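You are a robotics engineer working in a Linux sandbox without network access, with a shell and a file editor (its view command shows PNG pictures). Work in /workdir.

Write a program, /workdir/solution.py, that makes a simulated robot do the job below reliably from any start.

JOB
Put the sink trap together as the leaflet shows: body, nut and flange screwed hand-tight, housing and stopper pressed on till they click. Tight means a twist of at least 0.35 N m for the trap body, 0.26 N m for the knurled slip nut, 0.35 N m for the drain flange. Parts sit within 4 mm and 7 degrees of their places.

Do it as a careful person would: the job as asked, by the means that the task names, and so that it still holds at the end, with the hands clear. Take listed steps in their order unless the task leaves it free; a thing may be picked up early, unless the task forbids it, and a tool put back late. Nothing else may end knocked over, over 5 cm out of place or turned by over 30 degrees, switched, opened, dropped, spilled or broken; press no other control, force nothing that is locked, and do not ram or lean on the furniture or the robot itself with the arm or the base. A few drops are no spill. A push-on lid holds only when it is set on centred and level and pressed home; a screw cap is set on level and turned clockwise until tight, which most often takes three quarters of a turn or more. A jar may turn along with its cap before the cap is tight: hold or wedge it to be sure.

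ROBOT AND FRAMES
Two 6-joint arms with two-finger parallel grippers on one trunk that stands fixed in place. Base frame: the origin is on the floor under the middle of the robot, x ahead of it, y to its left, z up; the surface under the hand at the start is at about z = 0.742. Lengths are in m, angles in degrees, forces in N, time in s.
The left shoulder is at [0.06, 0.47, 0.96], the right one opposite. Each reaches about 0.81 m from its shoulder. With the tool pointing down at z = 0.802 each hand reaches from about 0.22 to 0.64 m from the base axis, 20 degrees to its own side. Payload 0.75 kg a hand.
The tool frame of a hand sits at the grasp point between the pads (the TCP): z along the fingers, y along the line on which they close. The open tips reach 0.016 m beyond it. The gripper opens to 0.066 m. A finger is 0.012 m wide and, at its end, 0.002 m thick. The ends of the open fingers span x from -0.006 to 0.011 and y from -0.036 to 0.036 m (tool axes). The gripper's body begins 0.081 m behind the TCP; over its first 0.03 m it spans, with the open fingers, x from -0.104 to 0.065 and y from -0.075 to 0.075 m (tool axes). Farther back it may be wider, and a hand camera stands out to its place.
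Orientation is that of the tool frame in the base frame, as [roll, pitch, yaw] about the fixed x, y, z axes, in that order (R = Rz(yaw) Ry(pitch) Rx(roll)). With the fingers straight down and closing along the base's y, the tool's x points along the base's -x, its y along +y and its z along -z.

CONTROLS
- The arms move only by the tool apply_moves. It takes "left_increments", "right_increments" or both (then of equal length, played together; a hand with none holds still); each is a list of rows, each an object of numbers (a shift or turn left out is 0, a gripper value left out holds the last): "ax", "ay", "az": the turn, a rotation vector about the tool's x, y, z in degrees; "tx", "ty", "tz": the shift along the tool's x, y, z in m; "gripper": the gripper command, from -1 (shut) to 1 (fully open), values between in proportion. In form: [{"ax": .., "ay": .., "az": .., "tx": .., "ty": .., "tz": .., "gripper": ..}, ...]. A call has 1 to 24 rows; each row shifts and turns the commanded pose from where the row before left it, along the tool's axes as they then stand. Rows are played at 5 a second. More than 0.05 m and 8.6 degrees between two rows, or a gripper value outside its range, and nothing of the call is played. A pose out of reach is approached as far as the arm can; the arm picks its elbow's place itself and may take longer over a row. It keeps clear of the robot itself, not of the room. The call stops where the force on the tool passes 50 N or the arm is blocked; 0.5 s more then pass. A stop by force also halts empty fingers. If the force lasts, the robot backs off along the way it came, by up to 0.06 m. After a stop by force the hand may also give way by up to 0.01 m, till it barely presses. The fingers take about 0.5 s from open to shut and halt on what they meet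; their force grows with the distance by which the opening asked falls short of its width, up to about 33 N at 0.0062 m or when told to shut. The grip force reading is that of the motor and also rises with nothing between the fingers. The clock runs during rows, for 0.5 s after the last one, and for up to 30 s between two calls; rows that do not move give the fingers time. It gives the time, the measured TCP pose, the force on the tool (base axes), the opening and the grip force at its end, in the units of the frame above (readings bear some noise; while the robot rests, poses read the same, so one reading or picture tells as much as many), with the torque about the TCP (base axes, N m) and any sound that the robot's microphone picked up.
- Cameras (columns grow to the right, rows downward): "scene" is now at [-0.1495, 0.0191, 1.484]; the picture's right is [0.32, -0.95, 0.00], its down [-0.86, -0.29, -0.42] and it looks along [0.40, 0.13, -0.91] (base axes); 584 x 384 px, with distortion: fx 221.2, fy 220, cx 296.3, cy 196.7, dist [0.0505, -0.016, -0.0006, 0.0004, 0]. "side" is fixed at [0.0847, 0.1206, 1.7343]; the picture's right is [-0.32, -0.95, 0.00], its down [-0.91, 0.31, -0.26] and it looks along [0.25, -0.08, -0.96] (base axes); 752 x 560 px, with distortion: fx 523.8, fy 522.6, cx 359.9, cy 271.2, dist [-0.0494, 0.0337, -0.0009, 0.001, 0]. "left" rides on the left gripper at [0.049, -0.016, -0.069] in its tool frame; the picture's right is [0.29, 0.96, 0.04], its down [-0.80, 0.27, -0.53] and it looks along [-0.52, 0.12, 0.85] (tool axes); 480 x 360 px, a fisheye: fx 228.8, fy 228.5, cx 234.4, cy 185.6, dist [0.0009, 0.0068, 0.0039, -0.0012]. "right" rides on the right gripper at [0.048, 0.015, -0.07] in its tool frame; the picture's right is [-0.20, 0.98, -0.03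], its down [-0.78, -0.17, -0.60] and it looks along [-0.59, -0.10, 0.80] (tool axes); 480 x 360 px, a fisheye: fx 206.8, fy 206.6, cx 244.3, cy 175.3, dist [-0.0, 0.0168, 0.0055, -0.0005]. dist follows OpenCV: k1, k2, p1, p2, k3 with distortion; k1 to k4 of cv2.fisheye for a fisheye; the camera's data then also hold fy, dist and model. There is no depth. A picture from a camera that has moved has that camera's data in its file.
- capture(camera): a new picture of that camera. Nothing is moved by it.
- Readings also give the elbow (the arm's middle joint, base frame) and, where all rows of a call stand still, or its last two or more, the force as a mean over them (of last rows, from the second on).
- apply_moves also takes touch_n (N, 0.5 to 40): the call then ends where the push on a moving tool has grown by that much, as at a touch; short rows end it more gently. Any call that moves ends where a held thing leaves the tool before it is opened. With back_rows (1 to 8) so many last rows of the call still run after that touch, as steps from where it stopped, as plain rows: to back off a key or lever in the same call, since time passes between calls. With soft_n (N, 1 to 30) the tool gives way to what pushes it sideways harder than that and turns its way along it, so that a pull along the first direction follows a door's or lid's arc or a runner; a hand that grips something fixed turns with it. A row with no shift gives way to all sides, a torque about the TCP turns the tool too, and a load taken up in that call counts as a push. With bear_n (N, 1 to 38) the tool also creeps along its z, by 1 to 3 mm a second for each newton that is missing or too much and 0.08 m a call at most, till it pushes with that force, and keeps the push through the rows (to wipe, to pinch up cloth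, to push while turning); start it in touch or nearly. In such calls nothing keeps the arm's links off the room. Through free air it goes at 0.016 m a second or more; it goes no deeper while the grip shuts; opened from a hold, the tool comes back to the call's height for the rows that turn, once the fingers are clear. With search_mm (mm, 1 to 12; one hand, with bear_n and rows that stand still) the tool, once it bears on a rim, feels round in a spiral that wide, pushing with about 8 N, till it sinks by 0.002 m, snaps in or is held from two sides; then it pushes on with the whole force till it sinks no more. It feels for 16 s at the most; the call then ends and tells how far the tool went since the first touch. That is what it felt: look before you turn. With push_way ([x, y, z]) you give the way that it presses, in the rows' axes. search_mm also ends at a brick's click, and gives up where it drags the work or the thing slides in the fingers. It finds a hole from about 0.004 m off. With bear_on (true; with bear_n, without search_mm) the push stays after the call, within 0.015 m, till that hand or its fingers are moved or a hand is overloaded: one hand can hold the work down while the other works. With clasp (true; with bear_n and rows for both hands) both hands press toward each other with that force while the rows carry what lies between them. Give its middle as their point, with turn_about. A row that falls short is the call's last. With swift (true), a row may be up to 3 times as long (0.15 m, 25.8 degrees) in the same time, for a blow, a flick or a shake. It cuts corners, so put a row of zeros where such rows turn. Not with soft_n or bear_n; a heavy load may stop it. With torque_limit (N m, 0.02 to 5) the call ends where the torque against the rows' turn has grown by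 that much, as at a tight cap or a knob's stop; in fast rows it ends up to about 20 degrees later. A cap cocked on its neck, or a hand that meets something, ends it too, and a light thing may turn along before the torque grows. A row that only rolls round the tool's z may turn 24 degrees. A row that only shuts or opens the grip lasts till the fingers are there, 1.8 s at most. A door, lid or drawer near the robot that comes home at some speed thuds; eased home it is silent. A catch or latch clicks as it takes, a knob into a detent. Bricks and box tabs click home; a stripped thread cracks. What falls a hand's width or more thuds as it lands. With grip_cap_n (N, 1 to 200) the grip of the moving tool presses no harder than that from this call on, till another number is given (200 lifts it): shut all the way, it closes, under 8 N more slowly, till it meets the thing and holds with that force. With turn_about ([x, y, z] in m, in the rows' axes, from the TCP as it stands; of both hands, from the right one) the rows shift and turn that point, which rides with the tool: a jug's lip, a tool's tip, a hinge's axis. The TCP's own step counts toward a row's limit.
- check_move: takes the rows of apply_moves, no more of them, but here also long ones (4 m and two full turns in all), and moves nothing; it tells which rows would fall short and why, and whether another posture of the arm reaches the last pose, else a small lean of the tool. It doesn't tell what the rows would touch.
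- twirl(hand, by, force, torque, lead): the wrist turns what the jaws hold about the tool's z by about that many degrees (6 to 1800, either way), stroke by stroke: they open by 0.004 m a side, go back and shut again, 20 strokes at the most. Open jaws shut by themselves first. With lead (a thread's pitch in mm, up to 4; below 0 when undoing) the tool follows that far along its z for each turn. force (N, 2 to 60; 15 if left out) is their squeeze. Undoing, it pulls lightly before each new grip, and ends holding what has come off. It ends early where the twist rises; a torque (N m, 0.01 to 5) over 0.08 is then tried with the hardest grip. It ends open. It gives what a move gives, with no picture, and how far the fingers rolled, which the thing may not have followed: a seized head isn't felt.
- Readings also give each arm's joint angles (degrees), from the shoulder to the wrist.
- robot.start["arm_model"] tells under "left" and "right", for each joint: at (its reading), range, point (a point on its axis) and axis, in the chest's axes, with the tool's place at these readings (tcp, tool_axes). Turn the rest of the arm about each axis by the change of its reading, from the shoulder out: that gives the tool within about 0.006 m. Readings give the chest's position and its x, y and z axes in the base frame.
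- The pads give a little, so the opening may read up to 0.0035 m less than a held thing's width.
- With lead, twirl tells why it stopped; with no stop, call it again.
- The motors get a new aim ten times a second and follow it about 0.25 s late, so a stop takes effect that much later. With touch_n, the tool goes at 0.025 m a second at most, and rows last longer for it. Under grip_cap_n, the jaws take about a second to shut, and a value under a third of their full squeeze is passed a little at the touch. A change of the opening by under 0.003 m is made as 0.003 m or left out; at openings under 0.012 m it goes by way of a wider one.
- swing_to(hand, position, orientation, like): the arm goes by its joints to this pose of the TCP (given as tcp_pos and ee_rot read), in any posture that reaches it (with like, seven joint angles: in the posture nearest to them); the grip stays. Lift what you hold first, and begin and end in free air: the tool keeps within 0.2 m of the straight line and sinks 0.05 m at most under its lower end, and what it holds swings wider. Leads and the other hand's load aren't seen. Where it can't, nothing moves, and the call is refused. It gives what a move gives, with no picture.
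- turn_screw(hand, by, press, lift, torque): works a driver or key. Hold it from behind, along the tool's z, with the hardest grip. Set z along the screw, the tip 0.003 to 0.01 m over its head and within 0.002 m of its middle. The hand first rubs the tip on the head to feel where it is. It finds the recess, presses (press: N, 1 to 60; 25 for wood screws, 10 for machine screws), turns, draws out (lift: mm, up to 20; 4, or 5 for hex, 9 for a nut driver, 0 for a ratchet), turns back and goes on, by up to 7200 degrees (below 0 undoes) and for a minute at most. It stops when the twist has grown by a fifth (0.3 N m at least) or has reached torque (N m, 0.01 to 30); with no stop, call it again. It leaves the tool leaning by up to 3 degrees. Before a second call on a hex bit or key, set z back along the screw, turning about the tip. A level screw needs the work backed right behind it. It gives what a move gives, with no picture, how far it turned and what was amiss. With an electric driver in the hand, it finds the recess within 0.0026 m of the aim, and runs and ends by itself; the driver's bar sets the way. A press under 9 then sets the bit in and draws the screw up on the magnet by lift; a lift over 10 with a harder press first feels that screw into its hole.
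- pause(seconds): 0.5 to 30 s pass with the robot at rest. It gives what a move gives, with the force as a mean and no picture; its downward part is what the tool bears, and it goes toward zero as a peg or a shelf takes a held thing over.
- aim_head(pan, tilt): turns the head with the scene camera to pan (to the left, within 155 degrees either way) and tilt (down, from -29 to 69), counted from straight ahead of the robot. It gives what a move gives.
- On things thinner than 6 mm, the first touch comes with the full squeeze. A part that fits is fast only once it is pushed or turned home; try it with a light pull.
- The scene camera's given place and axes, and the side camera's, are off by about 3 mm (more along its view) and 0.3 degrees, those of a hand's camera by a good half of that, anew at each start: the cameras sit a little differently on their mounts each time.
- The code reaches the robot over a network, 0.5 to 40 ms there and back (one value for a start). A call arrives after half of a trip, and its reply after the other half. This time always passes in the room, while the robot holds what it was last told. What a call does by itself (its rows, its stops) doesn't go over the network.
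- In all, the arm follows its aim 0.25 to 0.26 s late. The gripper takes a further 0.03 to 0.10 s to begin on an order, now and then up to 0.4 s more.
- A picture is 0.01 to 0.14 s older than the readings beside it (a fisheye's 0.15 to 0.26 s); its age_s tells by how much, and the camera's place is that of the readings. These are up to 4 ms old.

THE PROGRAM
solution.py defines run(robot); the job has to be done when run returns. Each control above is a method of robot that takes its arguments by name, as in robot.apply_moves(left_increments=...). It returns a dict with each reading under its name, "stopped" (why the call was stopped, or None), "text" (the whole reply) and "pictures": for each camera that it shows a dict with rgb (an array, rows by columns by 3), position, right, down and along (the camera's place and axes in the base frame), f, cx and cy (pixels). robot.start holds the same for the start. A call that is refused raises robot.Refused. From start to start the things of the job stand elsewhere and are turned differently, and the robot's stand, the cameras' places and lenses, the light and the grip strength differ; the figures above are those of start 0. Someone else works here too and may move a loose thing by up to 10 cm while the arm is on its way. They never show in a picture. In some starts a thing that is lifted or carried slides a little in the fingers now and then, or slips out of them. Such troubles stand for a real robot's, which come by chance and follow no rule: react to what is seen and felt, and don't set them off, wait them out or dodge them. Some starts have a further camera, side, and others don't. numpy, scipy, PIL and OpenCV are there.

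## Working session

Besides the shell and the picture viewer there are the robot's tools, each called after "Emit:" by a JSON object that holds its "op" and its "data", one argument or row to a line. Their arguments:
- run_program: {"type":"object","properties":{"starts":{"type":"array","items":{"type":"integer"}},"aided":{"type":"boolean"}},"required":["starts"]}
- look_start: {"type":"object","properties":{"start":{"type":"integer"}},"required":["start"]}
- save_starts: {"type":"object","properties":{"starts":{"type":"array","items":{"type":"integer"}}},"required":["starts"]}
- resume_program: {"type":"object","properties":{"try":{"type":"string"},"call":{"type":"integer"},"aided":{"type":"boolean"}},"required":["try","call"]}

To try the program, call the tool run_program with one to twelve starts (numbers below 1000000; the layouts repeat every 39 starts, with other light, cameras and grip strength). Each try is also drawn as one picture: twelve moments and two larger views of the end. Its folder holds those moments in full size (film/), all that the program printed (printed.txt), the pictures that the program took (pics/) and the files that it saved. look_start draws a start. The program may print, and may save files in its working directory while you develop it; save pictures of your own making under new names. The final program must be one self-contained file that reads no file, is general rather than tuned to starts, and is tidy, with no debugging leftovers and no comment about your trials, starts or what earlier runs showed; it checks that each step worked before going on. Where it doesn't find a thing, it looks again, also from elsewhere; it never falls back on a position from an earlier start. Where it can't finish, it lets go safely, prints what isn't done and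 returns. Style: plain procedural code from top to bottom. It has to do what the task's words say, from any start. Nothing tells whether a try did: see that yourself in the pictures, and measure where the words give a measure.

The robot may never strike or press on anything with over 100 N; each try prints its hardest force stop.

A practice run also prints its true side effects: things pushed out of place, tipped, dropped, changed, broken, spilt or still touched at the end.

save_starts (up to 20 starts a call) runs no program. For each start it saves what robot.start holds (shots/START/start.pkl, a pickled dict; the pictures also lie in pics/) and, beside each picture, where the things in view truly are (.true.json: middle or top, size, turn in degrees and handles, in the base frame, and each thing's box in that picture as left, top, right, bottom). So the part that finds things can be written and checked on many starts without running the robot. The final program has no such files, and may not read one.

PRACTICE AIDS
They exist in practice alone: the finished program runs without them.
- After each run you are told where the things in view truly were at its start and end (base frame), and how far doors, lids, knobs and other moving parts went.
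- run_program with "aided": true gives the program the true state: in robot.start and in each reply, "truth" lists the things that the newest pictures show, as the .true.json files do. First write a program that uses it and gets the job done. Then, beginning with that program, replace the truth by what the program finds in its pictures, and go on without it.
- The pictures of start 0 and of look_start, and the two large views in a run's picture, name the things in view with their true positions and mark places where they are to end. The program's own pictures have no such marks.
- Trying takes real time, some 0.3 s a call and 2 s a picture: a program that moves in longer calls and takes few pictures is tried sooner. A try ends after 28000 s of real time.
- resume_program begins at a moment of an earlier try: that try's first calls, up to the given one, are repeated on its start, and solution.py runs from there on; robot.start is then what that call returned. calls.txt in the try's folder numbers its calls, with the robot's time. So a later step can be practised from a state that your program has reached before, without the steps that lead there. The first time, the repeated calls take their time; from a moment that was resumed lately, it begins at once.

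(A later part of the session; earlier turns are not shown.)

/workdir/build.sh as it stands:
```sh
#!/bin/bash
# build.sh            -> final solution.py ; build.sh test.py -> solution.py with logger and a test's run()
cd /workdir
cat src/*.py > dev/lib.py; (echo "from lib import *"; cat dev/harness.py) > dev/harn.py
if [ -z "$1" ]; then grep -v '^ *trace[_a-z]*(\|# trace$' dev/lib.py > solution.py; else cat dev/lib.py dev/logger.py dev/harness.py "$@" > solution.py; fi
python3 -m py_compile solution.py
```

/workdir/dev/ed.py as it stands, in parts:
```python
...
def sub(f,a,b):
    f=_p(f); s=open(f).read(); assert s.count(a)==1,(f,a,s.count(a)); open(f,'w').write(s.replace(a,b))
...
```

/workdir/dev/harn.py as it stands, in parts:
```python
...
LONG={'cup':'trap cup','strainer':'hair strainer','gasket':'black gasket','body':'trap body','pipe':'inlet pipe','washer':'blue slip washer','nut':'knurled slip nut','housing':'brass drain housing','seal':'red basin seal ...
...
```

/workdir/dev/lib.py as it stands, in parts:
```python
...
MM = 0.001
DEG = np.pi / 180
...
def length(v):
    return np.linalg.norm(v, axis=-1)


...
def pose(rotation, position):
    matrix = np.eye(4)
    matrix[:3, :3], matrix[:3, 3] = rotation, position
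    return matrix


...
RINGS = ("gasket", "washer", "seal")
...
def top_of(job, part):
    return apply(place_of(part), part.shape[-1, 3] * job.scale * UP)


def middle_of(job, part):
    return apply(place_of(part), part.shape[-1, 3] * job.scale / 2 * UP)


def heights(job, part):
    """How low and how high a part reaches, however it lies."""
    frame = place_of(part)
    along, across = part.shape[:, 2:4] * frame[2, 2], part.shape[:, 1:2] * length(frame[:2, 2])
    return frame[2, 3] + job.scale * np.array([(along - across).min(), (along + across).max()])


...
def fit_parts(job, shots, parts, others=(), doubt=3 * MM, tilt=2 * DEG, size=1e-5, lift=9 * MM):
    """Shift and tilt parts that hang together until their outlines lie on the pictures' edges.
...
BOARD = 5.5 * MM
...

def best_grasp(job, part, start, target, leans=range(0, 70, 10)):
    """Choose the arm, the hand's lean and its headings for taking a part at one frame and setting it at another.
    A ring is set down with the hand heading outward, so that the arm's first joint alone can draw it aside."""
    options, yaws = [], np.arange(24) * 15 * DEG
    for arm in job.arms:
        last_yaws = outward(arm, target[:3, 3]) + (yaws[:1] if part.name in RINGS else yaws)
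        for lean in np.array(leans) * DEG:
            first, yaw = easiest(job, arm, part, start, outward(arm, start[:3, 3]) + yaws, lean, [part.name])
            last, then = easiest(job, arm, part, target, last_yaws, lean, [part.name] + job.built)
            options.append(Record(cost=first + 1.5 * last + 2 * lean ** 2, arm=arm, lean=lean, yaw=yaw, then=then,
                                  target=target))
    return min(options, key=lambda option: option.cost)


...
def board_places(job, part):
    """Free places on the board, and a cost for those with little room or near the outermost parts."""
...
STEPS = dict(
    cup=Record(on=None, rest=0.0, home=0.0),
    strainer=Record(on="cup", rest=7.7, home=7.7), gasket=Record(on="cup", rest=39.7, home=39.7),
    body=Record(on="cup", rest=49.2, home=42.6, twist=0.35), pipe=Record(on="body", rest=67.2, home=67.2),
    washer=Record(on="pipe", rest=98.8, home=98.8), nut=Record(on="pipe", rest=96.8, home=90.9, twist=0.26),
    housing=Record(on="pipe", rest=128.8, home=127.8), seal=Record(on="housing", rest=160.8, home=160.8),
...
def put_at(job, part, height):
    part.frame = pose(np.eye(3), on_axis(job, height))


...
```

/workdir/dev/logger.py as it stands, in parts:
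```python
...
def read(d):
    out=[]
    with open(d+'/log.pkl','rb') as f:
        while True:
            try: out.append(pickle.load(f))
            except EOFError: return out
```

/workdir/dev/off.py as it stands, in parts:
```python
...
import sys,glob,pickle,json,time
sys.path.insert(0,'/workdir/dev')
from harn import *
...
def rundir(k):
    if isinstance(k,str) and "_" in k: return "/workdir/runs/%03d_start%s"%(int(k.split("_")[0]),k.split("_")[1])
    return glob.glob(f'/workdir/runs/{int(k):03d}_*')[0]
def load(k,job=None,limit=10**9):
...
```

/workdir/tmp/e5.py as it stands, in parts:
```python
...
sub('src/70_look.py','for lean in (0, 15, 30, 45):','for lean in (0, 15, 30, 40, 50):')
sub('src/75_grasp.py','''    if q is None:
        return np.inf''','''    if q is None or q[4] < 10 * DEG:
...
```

```bash
cd /workdir && cat > tmp/k8.py <<'E'
from off import *
for k,nm in (('72_29','nut'),('72_68','nut'),('72_33','flange'),('72_72','flange')):
    seen=[]
    for n,name,kw,r in read(rundir(k)):
        for t in r.get('truth') or []:
            if t['name']==LONG[nm]:
                s=(np.array(t['centre'])*1000).round().astype(int).tolist(),t.get('tilt'),t.get('yaw'),t.get('size')
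                if not seen or seen[-1][1]!=s: seen.append((n,s))
    print(k,seen[:2],seen[-1:])
    print(t.keys())
E
./py.sh tmp/k8.py; cat src/55_find.py
```

```text
72_29 [(0, ([672, -107, 757], 14, 32.0, [0.047, 0.047, 0.017]))] [(0, ([672, -107, 757], 14, 32.0, [0.047, 0.047, 0.017]))]
dict_keys(['name', 'centre', 'corners', 'top_z', 'own_corners', 'lies_open'])
72_68 [(0, ([672, -107, 757], 14, 32.0, [0.047, 0.047, 0.017]))] [(0, ([672, -107, 757], 14, 32.0, [0.047, 0.047, 0.017]))]
dict_keys(['name', 'centre', 'corners', 'top_z', 'own_corners', 'lies_open'])
72_33 [(0, ([614, -32, 752], 21, 93.0, [0.054, 0.054, 0.019]))] [(0, ([614, -32, 752], 21, 93.0, [0.054, 0.054, 0.019]))]
dict_keys(['name', 'centre', 'corners', 'top_z', 'own_corners', 'lies_open'])
72_72 [(0, ([620, -32, 751], 15, 94.0, [0.054, 0.054, 0.019]))] [(0, ([620, -32, 751], 15, 94.0, [0.054, 0.054, 0.019]))]
dict_keys(['name', 'centre', 'corners', 'top_z', 'own_corners', 'lies_open'])


# ---------------------------------------------------------------- finding the parts

MIDDLE = np.array([0.43, 0.02, 0.0])
REACH = (0.25, 0.49, 0)
RAIL = 7.5 * MM
BOARD = 5.5 * MM
APART = 28 * MM
# Merits of a fit from which a part counts as likely, and as plainly, found.
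LIKELY = 0.38
PLAIN = 0.48
# Weights of red, green and blue that bring out the black, the blue and the red ring.
COLOURS = dict(gasket=(-0.2, -0.2, -0.2), washer=(-1, 0, 1), seal=(1, -1, 0))


def nearest_views(shots, point, count=6):
    views = [shot for shot in shots if sample(clear_view(shot), project(shot, point[None]))[0] > 0]
    return sorted(views, key=lambda shot: length(camera_pose(shot)[:3, 3] - point))[:count]


def redness(shot):
    red, green, blue = np.log(shot.rgb.astype(np.float32) + 15).transpose(2, 0, 1)
    return red - np.maximum(green, blue)


def red_places(shots):
    """The few places on the table that are most clearly redder than everything round them."""
    places, chosen = MIDDLE + 0.755 * UP + lattice(REACH, 5 * MM), []
    around = np.vstack([np.zeros(3), 65 * MM * circle(6)])
    total = np.zeros((len(around), len(places)))
    for shot in shots:
        mask = np.clip(redness(shot) - 0.35, 0, 0.3) * clear_view(shot)
        total += sample(cv2.GaussianBlur(mask, (0, 0), 16), project(shot, places + around[:, None]))
    excess = total[0] - total[1:].max(0)
    for _ in range(3):
        chosen.append(places[excess.argmax()])
        excess[length(places - chosen[-1]) < 40 * MM] = -np.inf
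    return chosen


def measure_seal(job, shots):
    """The red seal is told by its colour. It gives the parts' size and, lying on its rails, the board's height."""
    fits, shifts = [], lattice((0.028, 0.028, 0.028), 2.5 * MM)
    for rank, place in enumerate(red_places(shots)):
        for job.scale in (0.92, 0.97, 1.02, 1.07):
            seal, views = make_part("seal", pose(np.eye(3), place)), nearest_views(shots, place)
            seal.frame[:3, 3] += shifts[try_shifts(job, views, [seal], (), shifts, 1.2, 10 * MM).argmax()]
            score = fit_parts(job, views, [seal], doubt=2 * MM, size=0.03) - 0.03 * rank
            fits.append((score, job.scale, seal.frame[2, 3] - RAIL))
    score, job.scale, job.board = max(fits)
    if score < SURE:
        raise RuntimeError("the seal doesn't show")


def tipped(job, part, tilt):
    """Frames of a part that touches a level top at a tilt, toward all sides, with its middle over the origin."""
    frame = pose(about(1, tilt), np.zeros(3))
    frame[:3, 3] -= [middle_of(job, copy_at(part, frame))[0], 0, heights(job, copy_at(part, frame))[0]]
    return [swung(frame, about(2, yaw), UP) for yaw in np.arange(24 if np.sin(tilt) > 0.1 else 1) * 15 * DEG]


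def resting_frames(job, part):
    """The ways in which a part can lie on a level top; upright comes first."""
    frames = [np.eye(4)]
    if part.name in RINGS:
        return [shifted(frames[0], RAIL * UP)] + frames
    corners = np.array([(radius, z) for radius, *ends in part.shape[:, 1:4] for z in ends])
    hull = ConvexHull(np.vstack([corners, corners * [-1, 1]]))
    inner, outer, low, high = part.shape[:, :4].T
    centre = np.average((low + high) / 2, weights=(outer ** 2 - inner ** 2) * (high - low))
    for (x, z, _), side in zip(hull.equations, hull.points[hull.simplices]):
        ends = np.sort((side - [0, centre]) @ [-z, x])
        if x > -0.01 and z > -0.99 and max(ends[0], -ends[1]) < 1 * MM:
            frames += tipped(job, part, 0.9999 * np.arctan2(x, -z))
    return frames


def standing_frames(job, part):
    return [frame for frame in resting_frames(job, part) if abs(frame[2, 2]) > 0.99]


def lying_frames(job, part):
    """On the board or beside it."""
    return [shifted(frame, -depth * UP) for depth in (0, BOARD) for frame in resting_frames(job, part)]


def leaning_frames(job, part):
    """Propped up by something else. A ring looks the same either way up."""
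    tilts = np.arange(20, 90 if part.name in RINGS else 170, 13) * DEG
    return [frame for tilt in tilts for frame in tipped(job, part, tilt)]


def standing_out(scores):
    """How far each score in a square of 3 mm steps exceeds those 6 mm off. An outline that merely lies along
    a straight edge, or in clutter, doesn't stand out."""
    ring = np.uint8(abs(length(lattice((2, 2, 0), 1)) - 2.1) < 0.2).reshape(5, 5)
    square = scores.reshape(int(np.sqrt(len(scores))), -1)
    return (square - 0.7 * cv2.dilate(square, ring, borderValue=1)).ravel()


def coloured_share(job, shots, ring):
    """How much of a ring's wall shows more of the ring's colour than the things round it do."""
    out = circle(24) @ ring.frame[:3, :3].T * ring.shape[0, :2].mean() * job.scale
    points = middle_of(job, ring) + np.array([out, 1.6 * out])
    tints = [np.log(sample(shot.rgb, project(shot, points)) + 15.0) @ COLOURS[ring.name] for shot in shots]
    return np.mean([wall > np.median(around) + 0.25 for wall, around in tints])


def examine(job, shots, part, frame):
    """A copy of a part, fitted to the pictures near a frame, with the fit's merit. It keeps the frame's tilt
    unless another is clearly better."""
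    trial, views = copy_at(part, frame), nearest_views(shots, middle_of(job, copy_at(part, frame)))
    trial.merit, trial.nearest = 0.0, APART
    if len(views) < 3:
        return trial
    rough_fit(job, views, [trial], (), 4 * MM, 7.5 * MM)
    score, level = fit_parts(job, views, [trial], doubt=1.5 * MM, tilt=0.01 * DEG), trial.frame
    handicap = (0.03 if part.name in RINGS else 0.09) * (abs(frame[2, 2]) > 0.99)
    tilted = fit_parts(job, views, [trial], doubt=3.5 * MM, tilt=10 * DEG) - handicap
    if tilted < score:
        trial.frame = level
    if -BOARD - 5 * MM < heights(job, trial)[0] - job.board < RAIL + 5 * MM:
        peak = standing_out(try_shifts(job, views, [trial], (), lattice((7 * MM, 7 * MM, 0), 3 * MM)))[12]
        trial.merit = max(score, tilted) + peak - 0.06 * (frame[2, 2] < -0.99)
        if part.name in RINGS:
            trial.merit -= 0.5 * max(0.7 - coloured_share(job, views, trial), 0)
    return trial


def search(job, shots, part, frames, lost, nearest=APART, farthest=np.inf):
    """The likeliest frames of a part all over the table, within bounds on its distance from the parts
    that aren't lost."""
    shifts, found, chosen = lattice((0.037, 0.037, 0), 3 * MM), [], []
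    taken = [middle_of(job, job.parts[name]) for name in SHAPES if name not in lost]
    taken = KDTree(np.vstack([job.clutter] + taken)[:, :2])
    for tile in MIDDLE + job.board * UP + lattice(REACH, 0.06):
        views = nearest_views(shots, tile + part.shape[-1, 3] / 2 * UP, 4)
        apart = taken.query((tile + shifts)[:, :2])[0]
        free = (apart > nearest) & (apart < farthest)
        for frame in frames if free.any() else ():
            scores = free * standing_out(try_shifts(job, views, [copy_at(part, shifted(frame, tile))], (), shifts,
                                                    1.2, 7 * MM))
            found.append((scores.max(), shifted(frame, tile + shifts[scores.argmax()])))
    for _, frame in sorted(found, key=lambda place: -place[0])[:60]:
        if all(length((frame - other)[:3, 3]) > 20 * MM or length((frame - other)[:3, 2]) > 0.4 for other in chosen):
            chosen.append(frame)
    return chosen[:5 + len(frames) // 8 + 8 // len(lost)]


def locate(job, shots, lost):
    """Find lost parts anywhere on the table: standing, and that once more, since plain parts crowd out faint ones;
    else lying; else leaning, which has to fit better since there are so many ways. The best fits get their places
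    first, the stopper a little later, since its disc fits other rims too. Returns each one's merit, or 0."""
    trials = [examine(job, shots, part, part.frame) for part in map(job.parts.get, lost)]
    merits = dict.fromkeys(lost, 0)
    for ways, discount, needed, nearest, farthest in ((standing_frames, 0, PLAIN, APART, np.inf),
                                                      (standing_frames, 0, PLAIN, APART, np.inf),
                                                      (lying_frames, 0, PLAIN, APART, np.inf),
                                                      (leaning_frames, 0.15, LIKELY, 18 * MM, 58 * MM)):
        for part in map(job.parts.get, lost):
            for frame in search(job, shots, part, ways(job, part), lost, nearest, farthest):
                trial = examine(job, shots, part, frame)
                trial.merit, trial.nearest = trial.merit - discount, nearest
                trials.append(trial)
        for trial in sorted(trials, key=lambda each: 0.15 * (each.name == "stopper") - each.merit):
            trace_found(job, trial)
            if trial.name in lost and trial.merit > needed and all(
                    length((middle_of(job, job.parts[name]) - middle_of(job, trial))[:2]) > trial.nearest
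                    for name in SHAPES if name not in lost):
                job.parts[trial.name].frame, merits[trial.name] = trial.frame, trial.merit
                lost = [name for name in lost if name != trial.name]
    return merits


def leaflet_spots(spots):
    """The spots on the slanting plane behind the board, which bears most of them."""
    spots = spots[(abs(spots - [0.72, 0.1, 0.88]) < [0.18, 0.5, 0.16]).all(1)]
    terms, miss = np.c_[spots[:, 1:], np.ones(len(spots))], np.zeros(len(spots))
    for _ in range(20):
        weight = 1 / np.hypot(miss, 2 * MM)
        miss = spots[:, 0] - terms @ np.linalg.lstsq(terms * weight[:, None], spots[:, 0] * weight, rcond=None)[0]
    return spots[abs(miss) < 4 * MM]


def cloth_spots(job, shots):
    """Spots in broad patches that are much redder than the table: a cloth, whose folds can pass for parts."""
    spots = MIDDLE + (job.board + 10 * MM) * UP + lattice(1.2 * np.array(REACH), 10 * MM)
    seen = [sample(clear_view(shot), project(shot, spots)) + 1e-6 for shot in shots]
    tint = np.average([sample(redness(shot), project(shot, spots)) for shot in shots], 0, seen)
    red = np.uint8(tint > np.median(tint) + 0.3).reshape(len(np.unique(spots[:, 0])), -1)
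    return spots[cv2.morphologyEx(red, cv2.MORPH_OPEN, np.ones((5, 5))).ravel() > 0]


def map_surroundings(job, points):
    """Keep the spots of the leaflet and other scenery, the rails' place, and how far the board surely goes."""
    places = np.array([[*middle_of(job, part)[:2], heights(job, part)[0]] for part in job.parts.values()])
    above = points[:, 2] - job.board
    apart = KDTree(places[:, :2]).query(points[:, :2])[0]
    points = points[(above > 0.02) & (above < 0.27) & (points[:, 0] > 0.3) & ((apart > 0.06) | (above > 0.1))]
    job.scenery = KDTree(np.vstack([job.clutter, points[KDTree(points).query(points, 5)[0][:, 4] < 0.04]]))
    job.rails = [job.parts[name].frame[:3, 3].copy() for name in RINGS]
    corners = cv2.convexHull(np.float32(places[places[:, 2] > job.board - BOARD / 2, :2]))[:, 0]
    job.board_outline = np.c_[corners, np.full(len(corners), job.board)]


def find_everything(job, higher):
    """Look round with both arms; learn their errors from the pictures, and find all the parts in them."""
    for arm in job.arms:
        swing(job, arm, PARKED)
    shots = [shot for arm in job.arms for shot in survey(job, arm, higher)]
    spots = calibrate(job, shots)
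    measure_seal(job, shots)
    job.clutter = np.vstack([leaflet_spots(spots), cloth_spots(job, shots)])
    job.scenery = KDTree(job.clutter)
    job.parts = {name: make_part(name, pose(np.eye(3), MIDDLE + job.board * UP)) for name in SHAPES}
    for arm in job.arms:
        shots += pictures_from(job, arm, far_views(job, arm))
        park(job, arm)
    merits = locate(job, shots, list(SHAPES))
    map_surroundings(job, spots)
    if min(merits.values()) < PLAIN:
        look_again(job, job.parts[min(merits, key=merits.get)])
        map_surroundings(job, spots)


def still_there(job, shots, part):
    trial = examine(job, shots, part, part.frame)
    trace_found(job, trial)
    if trial.merit > PLAIN:
        part.frame = trial.frame
    return trial.merit > PLAIN


def as_one(job, parts):
    """Parts that stand in one another, the cup first, as one part."""
    tubes = np.vstack([part.shape + (part.frame - parts[0].frame)[2, 3] / job.scale * np.array([0, 0, 1, 1, 0, 0])
                       for part in parts if part.name not in RINGS + ("strainer",)])
    return Record(name="trap", shape=tubes[tubes[:, 3].argsort()], frame=parts[0].frame, hand=None)


def on_top(job, part, height):
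    return copy_at(part, pose(np.eye(3), on_axis(job, height)))


def find_trap(job, shots, top, lost):
    """Find the trap, with or without a further part on top, where it stood or else anywhere on the table."""
    traps = [as_one(job, trap_parts(job) + more) for more in ([], [top])]
    trials = [examine(job, shots, trap, trap.frame) for trap in traps]
    if max(trial.merit for trial in trials) < PLAIN:
        trials += [examine(job, shots, trap, frame) for trap in traps
                   for frame in search(job, shots, trap, [np.eye(4)], lost + job.built)]
    best = max(trials, key=lambda trial: trial.merit)
    trace_found(job, *trials)
    if best.merit > LIKELY:
        centre_trap(job, best.frame[:3, 3])
    return best.merit > LIKELY


def shows_on_trap(job, shots, top):
    """Whether a part shows on the trap. A ring can't be told from the shoulder that it lies on."""
    views = nearest_views(shots, top_of(job, top))
    rough_fit(job, views, [top], trap_parts(job), 3 * MM, 4 * MM)
    score = fit_parts(job, views, [top], trap_parts(job), doubt=1.5 * MM, lift=1 * MM)
    trace(job, job.worker, "shows on trap", score, (top.frame[:3, 3] - on_axis(job, 0)) / MM)
    return top.name not in RINGS and score > SURE


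def look_again(job, part):
    """Look over the whole board for what has moved or fallen, and from elsewhere if the trap or the part whose
    turn it is doesn't show plainly. That part may have come off the trap, or have dropped into its place on it."""
    shots = []
    height = height_of(job, part.frame[:3, 3]) if part.name in job.built else STEPS[part.name].rest
    job.built = [name for name in job.built if name != part.name]
    for turned in (0, 60):
        shots += [shot for arm in job.arms for shot in look_round(job, arm, turned)]
        lost = [name for name in SHAPES if name not in job.built and not still_there(job, shots, job.parts[name])]
        if job.built and not find_trap(job, shots, on_top(job, part, height), lost):
            continue
        on_trap = job.built and part.name in lost and shows_on_trap(job, shots, on_top(job, part, height))
        merit = locate(job, shots, [name for name in lost if name != part.name or not on_trap]).get(part.name, 1)
        if on_trap or job.built and turned and merit == 0:
            put_at(job, part, height)
            job.built.append(part.name)
        if part.name in job.built or merit > (LIKELY if turned else PLAIN):
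            return
    raise RuntimeError("the pictures don't show the %s" % ("trap standing" if job.built else part.name))
```

```bash
cd /workdir && cat tmp/k3.py && cat dev/ed.py && ls runs/072_start29 | head -20 && diff <(cat tmp/src_067/*) <(cat src/*) | grep -c '^[<>]'
```

```text
from off import *
job=pickle.load(open(sorted(glob.glob('/workdir/runs/067_start92/state_*.pkl'),key=lambda f:int(f.split('_')[-1][:-4]))[0],'rb'))
print(job.scale,job.board,[ (a.upper,a.fore,a.hand) for a in job.arms])
job.board=0.749; job.scale=0.95
job.scenery=KDTree([[2,2,2]])
P=dict(seal=(.468,.153),nut=(.672,-.107),housing=(.44,-.258),flange=(.39,-.074),stopper=(.52,-.109))
job.parts['cup'].frame=pose(np.eye(3),[.43,.083,job.board])
job.built=['cup','strainer','gasket','body','pipe','washer']
for n in job.built: put_at(job,job.parts[n],STEPS[n].home)
for n,p in P.items(): job.parts[n].frame=pose(np.eye(3),[*p,job.board])
part=job.parts['nut']; arm=job.arms[1]; target=pose(np.eye(3),top_of(job,job.parts['pipe']))
yaws=np.arange(24)*15*DEG
for lean in range(30,85,5):
    y=outward(arm,part.frame[:3,3]); tool=grip_pose(job,arm,part,part.frame,y,lean*DEG); q=solve(arm,tool,margin=False)
    print(lean,easiest(job,arm,part,part.frame,y+yaws,lean*DEG,['nut'])[0],easiest(job,arm,part,target,outward(arm,target[:3,3])+yaws,lean*DEG,['nut']+job.built)[0],None if q is None else (np.round(q/DEG),round(spare_reach(arm,q)/MM,1)),round(clearance(job,arm,tool,.06,['nut'])/MM,1))
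def _p(f): return '/workdir/'+f if '/' in f else '/workdir/src/'+f+'.py'
def sub(f,a,b):
    f=_p(f); s=open(f).read(); assert s.count(a)==1,(f,a,s.count(a)); open(f,'w').write(s.replace(a,b))
def between(f,a,z,b):
    f=_p(f); s=open(f).read(); i=s.index(a); j=s.index(z,i) if z else len(s); open(f,'w').write(s[:i]+b+s[j:])
calls.txt
film
film.png
log.pkl
pics
printed.txt
solution.py
state_103.pkl
trace.txt
104
```

```bash
cd /workdir && cat src/80_build.py src/90_run.py
```

```text
# ---------------------------------------------------------------- putting the trap together

# The leaflet's steps: the part that each one goes on, and the height of its underside above the cup's,
# in mm at the nominal size, when it is just set on and when it is home.
STEPS = dict(
    cup=Record(on=None, rest=0.0, home=0.0),
    strainer=Record(on="cup", rest=7.7, home=7.7), gasket=Record(on="cup", rest=39.7, home=39.7),
    body=Record(on="cup", rest=49.2, home=42.6, twist=0.35), pipe=Record(on="body", rest=67.2, home=67.2),
    washer=Record(on="pipe", rest=98.8, home=98.8), nut=Record(on="pipe", rest=96.8, home=90.9, twist=0.26),
    housing=Record(on="pipe", rest=128.8, home=127.8), seal=Record(on="housing", rest=160.8, home=160.8),
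    flange=Record(on="housing", rest=159.6, home=153.6, twist=0.35),
    stopper=Record(on="flange", rest=161.9, home=160.9))
STROKE = 155 * DEG
PITCH = 2.0
# A thread takes about three turns; more or less, depending on where it catches.
SHORTEST_THREAD = 740 * DEG
LONGEST_THREAD = 1100 * DEG
# Slipping pads can roll a part out to one side; the fingers then close by this much and more.
ROLLED_OFF = 2.2 * MM


def top_of_trap(job):
    return max((top_of(job, part) for part in trap_parts(job)), key=lambda top: top[2])


def put_at(job, part, height):
    part.frame = pose(np.eye(3), on_axis(job, height))


def clear_trap(job, arm):
    rise(job, arm, max(top_of_trap(job)[2] - apply(tool_pose(arm), TIP)[2], 0) + 24 * MM)


def free_side(arm, yaw):
    """The way from the fingers to the middle of the ring that they hold."""
    return np.sign(arm.holds.frame[1, 3]) * leaning(yaw, 0)[:, 1]


def entry_pose(job, arm, yaw, nudge):
    """Tool pose that has the held part just over the rim that it goes on. A ring dips its free side over
    the rim, since the finger inside it can go no deeper."""
    part = arm.holds
    rim = top_of(job, job.parts[STEPS[part.name].on]) + nudge
    if part.name not in RINGS:
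        return carry_pose(arm, pose(np.eye(3), rim + 3 * MM * UP), yaw)
    free = free_side(arm, yaw)
    ring = pose(turn_onto(UP, UP + 0.14 * free), rim + 1 * MM * free)
    tool = carry_pose(arm, ring, yaw)
    lowest = min(apply(tool, TIP)[2] - 4.5 * MM * abs(tool[2, 0]), apply(ring, -part.shape[0, 0] * free)[2])
    return shifted(tool, (rim[2] - lowest + 10 * MM) * UP)


def has_caught(job, arm, entry):
    """Lift the held part out and aside. If the trap doesn't show then, it hangs on the part, and is stood back."""
    start = tool_pose(arm)
    for aside in (0, 0, 30 * MM):
        straight(job, arm, shifted(entry, 20 * MM * UP + aside * np.cross(entry[:3, 1], UP)))
    score = try_shifts(job, [snap(job, arm)], parts_near(job, job.parts[STEPS[arm.holds.name].on]),
                       job.parts.values(), lattice([5 * MM] * 3, 1 * MM)).max()
    trace(job, arm, "trap shows", score)
    if score < FOUND:
        line_up(job, arm, shifted(start, 6 * MM * UP), 4 * MM)
        feed(job, arm, shifted(start, -4 * MM * UP))
    return score < FOUND


def lower_part(job, arm, entry):
    """Lower the held part from its entry pose until it rests; tells whether it has gone in."""
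    part, step = arm.holds, STEPS[arm.holds.name]
    depth = top_of(job, job.parts[step.on])[2] - on_axis(job, step.rest)[2] + 3 * MM
    left = feed(job, arm, shifted(entry, -(depth + 2 * MM) * UP)) - 2 * MM
    trace(job, arm, "rests", left / MM)
    return left < (2.2 if part.name == "body" else 5.5) * MM or has_caught(job, arm, entry)


def hook_ring(job, arm, entry, yaw):
    """Hook a ring's free side over the rim and draw it against the neck, so that its held side clears the rim."""
    if feed(job, arm, shifted(entry, -8 * MM * UP), 1.5) > 3 * MM:
        return False
    q = true_angles(arm)
    sweep = jacobian(arm, q, entry[:3, 3])[:3, 0] @ free_side(arm, yaw)
    pull = -(4 * MM + miss_of(arm, entry) @ free_side(arm, yaw)) / sweep
    slack, arm.side[0] = (np.sign(pull) - arm.side[0]) * friction(arm, q)[0], np.sign(pull)
    drive(job, arm, [arm.aim + (pull + slack) * share * np.eye(6)[0] for share in (0.5, 1)], rest=1)
    trace(job, arm, "hooked", miss_of(arm, entry) / MM, free_side(arm, yaw))
    return True


def set_on(job, arm, yaw):
    """Bring the held part to the trap and lower it until it rests; try again a little aside if it lands on the rim."""
    part, job.heard = arm.holds, ""
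    base = job.parts[STEPS[part.name].on]
    for x, y in ((0, 0), (0, 0), (1, 0), (-1, 0), (0, 1), (0, -1)):
        shots = two_views(job, arm, [base])
        check_load(job, arm, shots)
        nudge = about(2, yaw) @ [x, y, 0] * 1.5 * MM + check_trap(job, shots, base, error=7 * MM)
        entry = entry_pose(job, arm, yaw, nudge)
        travel(job, arm, shifted(entry, run_up(arm, entry)))
        for _ in range(3):
            line_up(job, arm, entry)
            check_load(job, arm, [snap(job, arm)])
            entry = entry_pose(job, arm, yaw, nudge)
            if length(miss_of(arm, entry)[:2]) < 1.4 * MM:
                break
        if hook_ring(job, arm, entry, yaw) if part.name in RINGS else lower_part(job, arm, entry):
            away = shifted(tool_pose(arm), 2 * MM * UP + 1.5 * MM * free_side(arm, yaw))
            let_go(job, arm)
            if part.name in RINGS:
                straight(job, arm, away)
            put_at(job, part, STEPS[part.name].rest)
            part.heading, part.turned = yaw, 0.0
            job.built.append(part.name)
            return clear_trap(job, arm)
        straight(job, arm, shifted(entry, 22 * MM * UP))
    raise RuntimeError("the %s doesn't go on the %s" % (part.name, base.name))


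def upright_pose(arm, point, angle, off=0.0):
    """The hand straight above a point, with its wrist rolled to an angle and the fingertips at the point."""
    rotation = leaning(outward(arm, point) - angle - arm.errors[5], 0)
    return pose(rotation, point - rotation @ [off, 0, TIP[2]])


def look_down(job, part, high=0.2 * MM, error=0.2 * MM):
    """Hover over the trap and look at it from both sides of the hand's axis."""
    arm = job.worker
    set_fingers(job, arm, OPEN)
    above = upright_pose(arm, top_of_trap(job) + 2 * MM * UP, np.pi - STROKE)
    travel(job, arm, shifted(above, run_up(arm, above)))
    shots = [snap(job, arm)]
    roll(job, arm, -np.pi, 23 * DEG)
    shots.append(snap(job, arm))
    move_parts(trap_parts(job), pose(np.eye(3), check_trap(job, shots, part, high, error)))
    return shots


def see_seated(job, part):
    """See that a part that only stands in the trap has sunk to its seat."""
    look_down(job, part, 1.5 * MM, 6 * MM)
    trace(job, job.worker, "seated", height_of(job, part.frame[:3, 3]) - STEPS[part.name].home, (job.parts["cup"].frame[2, 3] - job.board) / MM)
    if abs(height_of(job, part.frame[:3, 3]) - STEPS[part.name].home) > 3.5:
        raise RuntimeError("the %s isn't in its seat" % part.name)
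    put_at(job, part, STEPS[part.name].home)


def roll_across(job, direction):
    """Roll the hovering hand forward, no more than needed, until its fingers stand on both sides of a heading."""
    angle = (outward(job.worker, top_of_trap(job)) - direction + STROKE) % np.pi
    roll(job, job.worker, angle, 23 * DEG)
    return angle - STROKE


def reach_down(job, height, gap, off=0.0, angle=-STROKE, force=4.0):
    """Lower the fingertips along the trap to a height or until they press; returns the height that they are at."""
    arm = job.worker
    set_fingers(job, arm, gap)
    line_up(job, arm, upright_pose(arm, top_of_trap(job) + 2 * MM * UP, angle, off), 1.3 * MM)
    feed(job, arm, upright_pose(arm, on_axis(job, height), angle, off), force)
    trace(job, arm, "reached", height)
    return height_of(job, apply(tool_pose(arm), TIP))


def bear(job, arm, force):
    """Press straight down from where the hand is, with no push to the side."""
    q = true_angles(arm)
    arm.side = np.eye(6)[1] * (force > 0)
    aim = q + lead(arm, q) + pressing(arm, q, force)
    drive(job, arm, [(arm.aim + aim) / 2, aim], rest=2)
    trace(job, arm, "bear", force)


def centre_ring(job, ring, angle):
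    """Close the fingers round the shoulder under a ring, which shoves the ring off the neck's rim to the middle."""
    arm, step = job.worker, STEPS[ring.name]
    reach_down(job, step.home - 2, OPEN, TIP[0], angle)
    set_fingers(job, arm, grip_width(job, job.parts[step.on]) - 2 * MM)
    set_fingers(job, arm, OPEN)
    clear_trap(job, arm)


def free_washer(job, angle):
    """Spread the fingertips inside the pipe, which shoves the high side of a cocked washer out over the rim."""
    arm, pipe = job.worker, job.parts["pipe"]
    reach_down(job, height_of(job, top_of(job, pipe)) - 5, 0, TIP[0], angle)
    set_fingers(job, arm, 2 * pipe.shape[0, 0] * job.scale - 6 * MM)
    trace(job, arm, "ring spread")
    set_fingers(job, arm, 0)
    clear_trap(job, arm)


def push_ring(job, ring, top, angle, stretch=5):
    """Push a ring down with both fingertips, which its neck guides, and harder over the last stretch, where it may
    fit tightly. Returns how far above its seat it is then felt, in mm."""
    arm, neck = job.worker, job.parts[STEPS[ring.name].on]
    gap = (2 * neck.shape[-1, 1] + 0.6 * (ring.shape[0, 1] - ring.shape[0, 0])) * job.scale
    felt = reach_down(job, top - 4, gap, TIP[0], angle, 12) - top
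    for force in (12, 17, 22):
        if 0.8 < felt < stretch:
            bear(job, arm, force)
            felt = height_of(job, apply(tool_pose(arm), TIP)) - top
    trace(job, arm, "ring felt", felt)
    bear(job, arm, 0)
    set_fingers(job, arm, gap + 14 * MM)
    clear_trap(job, arm)
    return felt


def seat_ring(job, ring):
    """Work a ring down until it is felt and seen in its seat, which also tells how high the trap stands.
    A cocked ring gives way best at its high side, which is most often where the fingers held it."""
    step, felt = STEPS[ring.name], np.inf
    top = step.home + SHAPES[ring.name][0][3]
    for count, aside in enumerate(np.array([0, 0, 60, 120, 30, 90, 150, 0, 60, 120]) * DEG):
        shots = look_down(job, job.parts[step.on])
        lift, *slope = see_gasket(job, shots, top) if ring.name == "gasket" else see_ring(job, shots, ring)
        trace(job, job.worker, "ring seen", lift, length(slope), np.arctan2(*slope[::-1]) / DEG)
        if felt + lift < -2.3:
            break
        if max(felt, lift - 1) < 1.8 + 0.2 * count:
            if ring.name != "gasket":
                move_parts(trap_parts(job), pose(np.eye(3), 0.6 * felt * MM * UP))
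            return
        cocked = length(slope) > max(2, 5.5 - lift)
        angle = roll_across(job, np.arctan2(slope[0], -slope[1]) if cocked else ring.heading - aside)
        if cocked and ring.name == "washer" and lift > 25 and count % 3 < 2:
            free_washer(job, angle)
        elif cocked and ring.name != "washer" and count % 3 == (ring.name == "gasket"):
            centre_ring(job, ring, angle)
        else:
            felt = push_ring(job, ring, top, angle, 5 if ring.name == "seal" else 7 + count / 2)
    raise RuntimeError("the %s isn't felt in its seat" % ring.name)


def press_home(job, part):
    """Press on the housing's shoulder or the stopper's cap, harder and harder, until it clicks."""
    arm, step = job.worker, STEPS[part.name]
    look_down(job, part)
    if part.name == "housing":
        face, gap = step.rest + SHAPES["housing"][1][3], 2 * part.shape[-1, 1] * job.scale + 4 * MM
    else:
        face, gap = step.rest + SHAPES["stopper"][1][3], 14 * MM
    if abs(reach_down(job, face - 5, gap, TIP[0]) - face) > 3.5:
        raise RuntimeError("the %s isn't felt on the trap" % part.name)
    if part.name == "housing":
        set_fingers(job, arm, 0)
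    for force in range(4, 44, 3):
        bear(job, arm, force)
        if arm.force[2] > 41 or "snap" in job.heard and force > 8:
            break
    bear(job, arm, 0)
    set_fingers(job, arm, gap + 6 * MM)
    clear_trap(job, arm)
    if "snap" not in job.heard:
        raise RuntimeError("the %s didn't click" % part.name)
    put_at(job, part, step.home)


def hold_pose(job, arm, part, back):
    """The hand round the cup or the housing from the side; at the housing it tips up to keep under the other one."""
    height, lean = dict(cup=(17, 90), housing=(21, 100))[part.name]
    point = apply(part.frame, height * MM * job.scale * UP)
    rotation = leaning(outward(arm, point), lean * DEG)
    return pose(rotation, point - rotation @ [4 * MM, 0, 10 * MM] - back * heading(outward(arm, point)))


def come_beside(job, arm, part, lift=0.0):
    set_fingers(job, arm, OPEN)
    travel(job, arm, shifted(hold_pose(job, arm, part, 130 * MM), (lift + 25 * MM) * UP))


def hold(job, arm, part):
    """Take hold of a part of the trap from the side, so that it can't turn along. The cup hangs from
    the other hand then, in which the trap may have slid down."""
    shots = []
    for back in (80 * MM, 45 * MM):
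        straight(job, arm, hold_pose(job, arm, part, back), free=True)
        shots.insert(0, snap(job, arm))
    higher = check_trap(job, shots, part, error=(17 if part.name == "cup" else 8) * MM)
    goal = shifted(hold_pose(job, arm, part, 0), higher)
    if feed(job, arm, goal, 4, heading(outward(arm, top_of_trap(job)))) > 3 * MM:
        raise RuntimeError("the fingers didn't get round the %s" % part.name)
    shut_on(job, arm, part)
    bear(job, arm, 0)


def withdraw(job, arm):
    """Open a level hand and draw it back from the trap."""
    tool = tool_pose(arm)
    way = 140 * MM - length((on_axis(job, 0) - tool[:3, 3])[:2])
    if tool[2, 2] > -0.3 and way > 20 * MM:
        set_fingers(job, arm, OPEN)
        straight(job, arm, shifted(tool_pose(arm), -way * unit(tool[:3, 2] * [1, 1, 0])))


def grip_from_above(job, part, level, off=0.0, angle=-STROKE):
    height = height_of(job, part.frame[:3, 3]) + level
    if reach_down(job, height, grip_opening(job, part, level), off, angle) > height + 4:
        raise RuntimeError("the fingers didn't get round the %s" % part.name)
    shut_on(job, job.worker, part, level)


def turn_by(job, part, angle, pace):
    """Turn the gripped part clockwise; returns the twist that is then felt."""
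    arm = job.worker
    roll(job, arm, angle, pace)
    part.turned += angle
    put_at(job, part, max(height_of(job, part.frame[:3, 3]) - PITCH * angle / (2 * np.pi), STEPS[part.name].home))
    trace(job, arm, "turn", part.turned / DEG, arm.read[5] / DEG, (arm.aim - arm.read)[5] / DEG, other_arm(job, arm).moment[2], tool_pose(arm)[:2, 3] / MM)
    return arm.moment[2]


def run_down(job, part, force, until=np.inf):
    """Turn quickly, pressing lightly, to the end of the stroke or until the twist rises or the hand wanders."""
    arm, start = job.worker, tool_pose(job.worker)
    bear(job, arm, force)
    while arm.read[5] < STROKE - 5 * DEG and part.turned < until:
        twist = turn_by(job, part, min(45 * DEG, STROKE - arm.read[5]), 16 * DEG)
        if twist > 0.25 or length((tool_pose(arm) - start)[:2, 3]) > 9 * MM:
            part.turned = max(part.turned, LONGEST_THREAD)
            break
    bear(job, arm, 0)


def tighten(job, part):
    """Turn in small steps, to the end of the stroke or until the twist stays well over the one asked for
    or the pads slip. Returns the highest twist that was felt."""
    arm, twists, wanted = job.worker, np.zeros(2), STEPS[part.name].twist + 0.16
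    least_gap = arm.gap - ROLLED_OFF
    while arm.read[5] < STROKE and twists[-2:].min() < wanted and (twists > 0.25).sum() < 14 and arm.gap > least_gap:
        step = 6 if twists[-1] < 0.2 else 2 if twists[-1] < wanted else 0.5
        twists = np.r_[twists, turn_by(job, part, step * DEG, 7 * DEG)]
    bear(job, arm, 0)
    return np.convolve(twists, [0.5, 0.5]).max()


def grip_anew(job, part):
    """Take a part by its middle again while the other hand holds the trap."""
    arm = job.worker
    set_fingers(job, arm, OPEN)
    refit(job, [snap(job, arm)], parts_near(job, part), wide=18 * MM, high=8 * MM)
    tool = tool_pose(arm)
    straight(job, arm, shifted(tool, (part.frame[:3, 3] - apply(tool, TIP)) * [1, 1, 0]))
    set_fingers(job, arm, 0)
    trace(job, arm, "gripped anew", (part.frame[:3, 3] - apply(tool, TIP)) / MM, (part.frame[:3, 3] - apply(tool_pose(arm), TIP)) / MM)


def tighten_in_air(job, part, level, angle):
    """Lift the trap by the part, high enough for the other hand to hold the cup, tighten the part,
    and stand the trap back on the board."""
    arm, helper, cup = job.worker, other_arm(job, job.worker), job.parts["cup"]
    for lift in np.arange(65, 150, 10) * MM:
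        if all(clearance(job, helper, shifted(hold_pose(job, helper, cup, back), lift * UP), OPEN, job.built) > 12 * MM
               for back in np.arange(0, 140, 10) * MM):
            break
    come_beside(job, helper, cup, lift)
    grip_from_above(job, part, level, 2.5 * MM, angle)
    built, start, least_gap = trap_parts(job), tool_pose(arm), arm.gap - ROLLED_OFF
    frames = [each.frame for each in built]
    try:
        rise(job, arm, lift)
        move_parts(built, tool_pose(arm) @ inverse(start))
        hold(job, helper, cup)
        twist = tighten(job, part)
        if arm.gap <= least_gap:
            grip_anew(job, part)
        return twist
    finally:
        for each, frame in zip(built, frames):
            each.frame = frame
        withdraw(job, helper)
        if grips(job, arm, part, level):
            down = upright_pose(arm, apply(start, TIP * UP), arm.read[5])
            line_up(job, arm, shifted(down, 4 * MM * UP), 4 * MM)
            feed(job, arm, shifted(down, -8 * MM * UP), 3)


def above_home(job, part):
    """How far a part still has to go down its thread, in mm. The shiny nut's height shows poorly, so it is felt."""
    home = STEPS[part.name].home
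    if part.name == "nut" and height_of(job, part.frame[:3, 3]) > home + 2:
        put_at(job, part, home + push_ring(job, part, home + SHAPES["nut"][0][3], -STROKE))
    return height_of(job, part.frame[:3, 3]) - home


def screw(job, part):
    """Turn a part clockwise, stroke by stroke, until it is tight. The housing turns freely on the pipe,
    so the other hand holds it all along against the flange."""
    arm, helper, twists = job.worker, other_arm(job, job.worker), [0.0]
    if part.name == "flange":
        park(job, arm)
        come_beside(job, helper, job.parts["housing"])
        hold(job, helper, job.parts["housing"])
    shots = look_down(job, part, 1.5 * MM)
    for margin in (0.1, 0.1, 0.1, 0.1, 0.1, 0.08, 0.06, 0.04):
        if part.name == "flange":
            grip_from_above(job, part, GRIP_AT["flange"])
            run_down(job, part, 3, SHORTEST_THREAD)
            if part.turned >= SHORTEST_THREAD:
                twists.append(tighten(job, part))
        elif part.turned < LONGEST_THREAD or above_home(job, part) > 3.2:
            grip_from_above(job, part, GRIP_AT[part.name])
            run_down(job, part, 8 if part.turned < LONGEST_THREAD else 15)
        elif part.name == "body":
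            twists.append(tighten_in_air(job, part, 22, roll_across(job, outlet_heading(job, shots))))
        else:
            twists.append(tighten_in_air(job, part, GRIP_AT["nut"], -STROKE))
        set_fingers(job, arm, arm.gap + 16 * MM)
        centre_trap(job, tool_pose(arm)[:3, 3])
        clear_trap(job, arm)
        shots = look_down(job, part, 1.5 * MM)
        tight = max(twists) > STEPS[part.name].twist + margin
        if tight:
            break
    withdraw(job, helper)
    park(job, helper)
    if not tight or above_home(job, part) > 3:
        raise RuntimeError("the %s isn't screwed home" % part.name)


FINISH = dict(strainer=see_seated, gasket=seat_ring, body=screw, pipe=see_seated, washer=seat_ring, nut=screw,
              housing=press_home, seal=seat_ring, flange=screw, stopper=press_home)


def add_part(job, part):
    if part.name not in job.built:
        stand_up(job, part)
        if part.name == "cup":
            move_cup(job)
        else:
            grasp = best_grasp(job, part, part.frame, pose(np.eye(3), top_of(job, job.parts[STEPS[part.name].on])))
            take(job, part, grasp)
            set_on(job, grasp.arm, grasp.then)
    if part.name in FINISH:
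        park(job, other_arm(job, job.worker))
        FINISH[part.name](job, part)


# ---------------------------------------------------------------- the job

RETRIES = 5


def stand_back(job):
    """From wherever a step has ended: let go of the trap, put back what a hand carries, and take both hands clear."""
    for arm in sorted(job.arms, key=lambda arm: -tool_pose(arm)[2, 2]):
        if arm.holds and grips(job, arm, arm.holds):
            rise(job, arm, 20 * MM)
            set_down(job, arm, arm.came_from)
        elif arm.holds:
            let_go(job, arm)
        withdraw(job, arm)
        set_fingers(job, arm, arm.gap + 12 * MM)
        rise(job, arm, 20 * MM)
        park(job, arm)
        swing(job, arm, PARKED)


def attempt(job, name, *steps):
    """Take steps until one goes wrong; tells whether all of them worked. Whatever the trouble is, the program
    has to go on, if only to let go."""
    try:
        for step, *things in steps:
            step(job, *things)
    except Exception as trouble:
        print("%s: %s" % (name, trouble))
        trace_trouble(job, trouble)
        return False
    return True


def build_all(job, names):
    """Add the parts in the leaflet's order, looking again after any trouble; returns the names that are left."""
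    for k, name in enumerate(names):
        part = job.parts[name]
        if not (attempt(job, name, [add_part, part]) or any(
                attempt(job, name, [stand_back], [look_again, part], [add_part, part]) for _ in range(RETRIES))):
            return names[k:]
        trace_done(job, part)
    return []


def run(robot):
    job = Record(robot=robot, arms=[make_arm(robot.start, name) for name in ("left", "right")], heard="", built=[])
    take_readings(job, robot.start)
    if not any(attempt(job, "looking round", [find_everything, higher * MM]) for higher in (0, 15, 30)):
        print("Not done: the parts weren't all found, so nothing is put together.")
        return
    left = build_all(job, list(STEPS))
    if not attempt(job, "standing back", [stand_back]):
        attempt(job, "letting go", *[[set_fingers, arm, OPEN] for arm in job.arms], [stand_back])
    print("Not done: %s." % ", ".join(left) if left else "The trap is put together.")
```

```bash
cd /workdir && cat > tmp/e.py <<'E'
import sys; sys.path.insert(0,'/workdir/dev')
from ed import *
sub('55_find','''    handicap = (0.03 if part.name in RINGS else 0.09) * (abs(frame[2, 2]) > 0.99)
    tilted = fit_parts(job, views, [trial], doubt=3.5 * MM, tilt=10 * DEG) - handicap
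''','''    tilted = fit_parts(job, views, [trial], doubt=3.5 * MM, tilt=10 * DEG) - 0.03 * (abs(frame[2, 2]) > 0.99)
''')
E
python3 tmp/e.py; grep -n "tilted = " tmp/src_067/55_find.py src/55_find.py; ./build.sh tmp/t0.py
cat > tmp/k9.py <<'E'
from off import *
for k,nm in (('072_start29','nut'),('072_start68','nut'),('072_start33','flange'),('072_start72','flange')):
    job=pickle.load(open('/workdir/runs/%s/state_103.pkl'%k,'rb'))
    part=job.parts[nm]
    print(k,nm,np.round(middle_of(job,part)/MM),np.round(part.frame[:3,2],2),'low',round((heights(job,part)[0]-job.board)/MM,1))
    cup = job.parts["cup"]
    places, cost = board_places(job, cup)
    reach = np.array([length((places - arm.shoulder)[:, :2]) for arm in job.arms])
    for span, limit, ease in zip(np.sort(reach, 0), (0.555, 0.75), (0.025, 0.08)):
        cost += (ease / np.maximum(limit - span, 1e-4)) ** 2
    best = np.argmin(cost + np.maximum(0.36 - places[:, 0], 0) / 0.02)
    cup.frame=pose(np.eye(3),places[best]); print(' cup',np.round(places[best]/MM))
    job.built=list(STEPS)[:list(STEPS).index(nm)]
    for n in job.built: put_at(job,job.parts[n],STEPS[n].home)
    target=pose(np.eye(3),top_of(job,job.parts[STEPS[nm].on]))
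    for lean in (20,30,40,45,50,55,60,65,70):
        g=best_grasp(job,part,part.frame,target,(lean,))
        print('  ',lean,round(g.cost,1),g.arm.name,round(g.yaw/DEG),round(g.then/DEG))
E
./py.sh tmp/k9.py
```

```text
tmp/src_067/55_find.py:115:    tilted = fit_parts(job, views, [trial], doubt=3.5 * MM, tilt=10 * DEG) - 0.03 * (frame[2, 2] > 0.99)
src/55_find.py:119:    tilted = fit_parts(job, views, [trial], doubt=3.5 * MM, tilt=10 * DEG) - 0.03 * (abs(frame[2, 2]) > 0.99)
072_start29 nut [ 670.00 -104.00  755.00] [ 0.24 -0.02  0.97] low -10.0
 cup [ 429.00   87.00  751.00]
   20 inf left 0 -46
   30 inf left 0 -46
   40 inf left 0 239
   45 inf left 0 239
   50 inf left 0 239
   55 7.1 right 376 86
   60 23.2 right 376 101
   65 inf left 0 29
   70 inf left 0 29
072_start68 nut [ 671.00 -104.00  755.00] [ 0.24 -0.02  0.97] low -9.0
 cup [ 429.00   91.00  749.00]
   20 inf left 0 -46
   30 inf left 0 -46
   40 inf left 0 239
   45 inf left 0 239
   50 inf left 0 239
   55 6.9 right 376 87
   60 17.8 right 376 102
   65 inf left 0 29
   70 inf left 0 29
072_start33 flange [619.00 -29.00 752.00] [ 0.24  0.07  0.97] low -5.0
 cup [ 372.00   87.00  744.00]
   20 inf left 0 -51
   30 inf left 0 -51
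   40 inf left 0 219
   45 inf left 0 219
   50 inf left 0 219
   55 6.1 right 38 106
   60 6.8 right 383 106
   65 12.9 right 383 106
   70 1263.8 right 383 121
072_start72 flange [625.00 -28.00 753.00] [ 0.25  0.02  0.97] low -4.1
 cup [ 373.00   86.00  744.00]
   20 inf left 0 -51
   30 inf left 0 -51
   40 inf left 0 219
   45 inf left 0 219
   50 inf left 0 219
   55 7.1 right 38 106
   60 7.3 right 383 106
   65 15.7 right 383 106
   70 6038.5 right 383 121
```

```bash
cd /workdir && cat > tmp/e.py <<'E'
import sys; sys.path.insert(0,'/workdir/dev')
from ed import *
sub('55_find','if -BOARD - 5 * MM < heights','if -BOARD - 8 * MM < heights')
sub('75_grasp','leans=range(0, 70, 10)):','leans=(0, 10, 20, 30, 40, 50, 55, 60, 65)):')
E
python3 tmp/e.py; ./build.sh tmp/t0.py; cat tmp/t0.py
```

```text
(no output)
```

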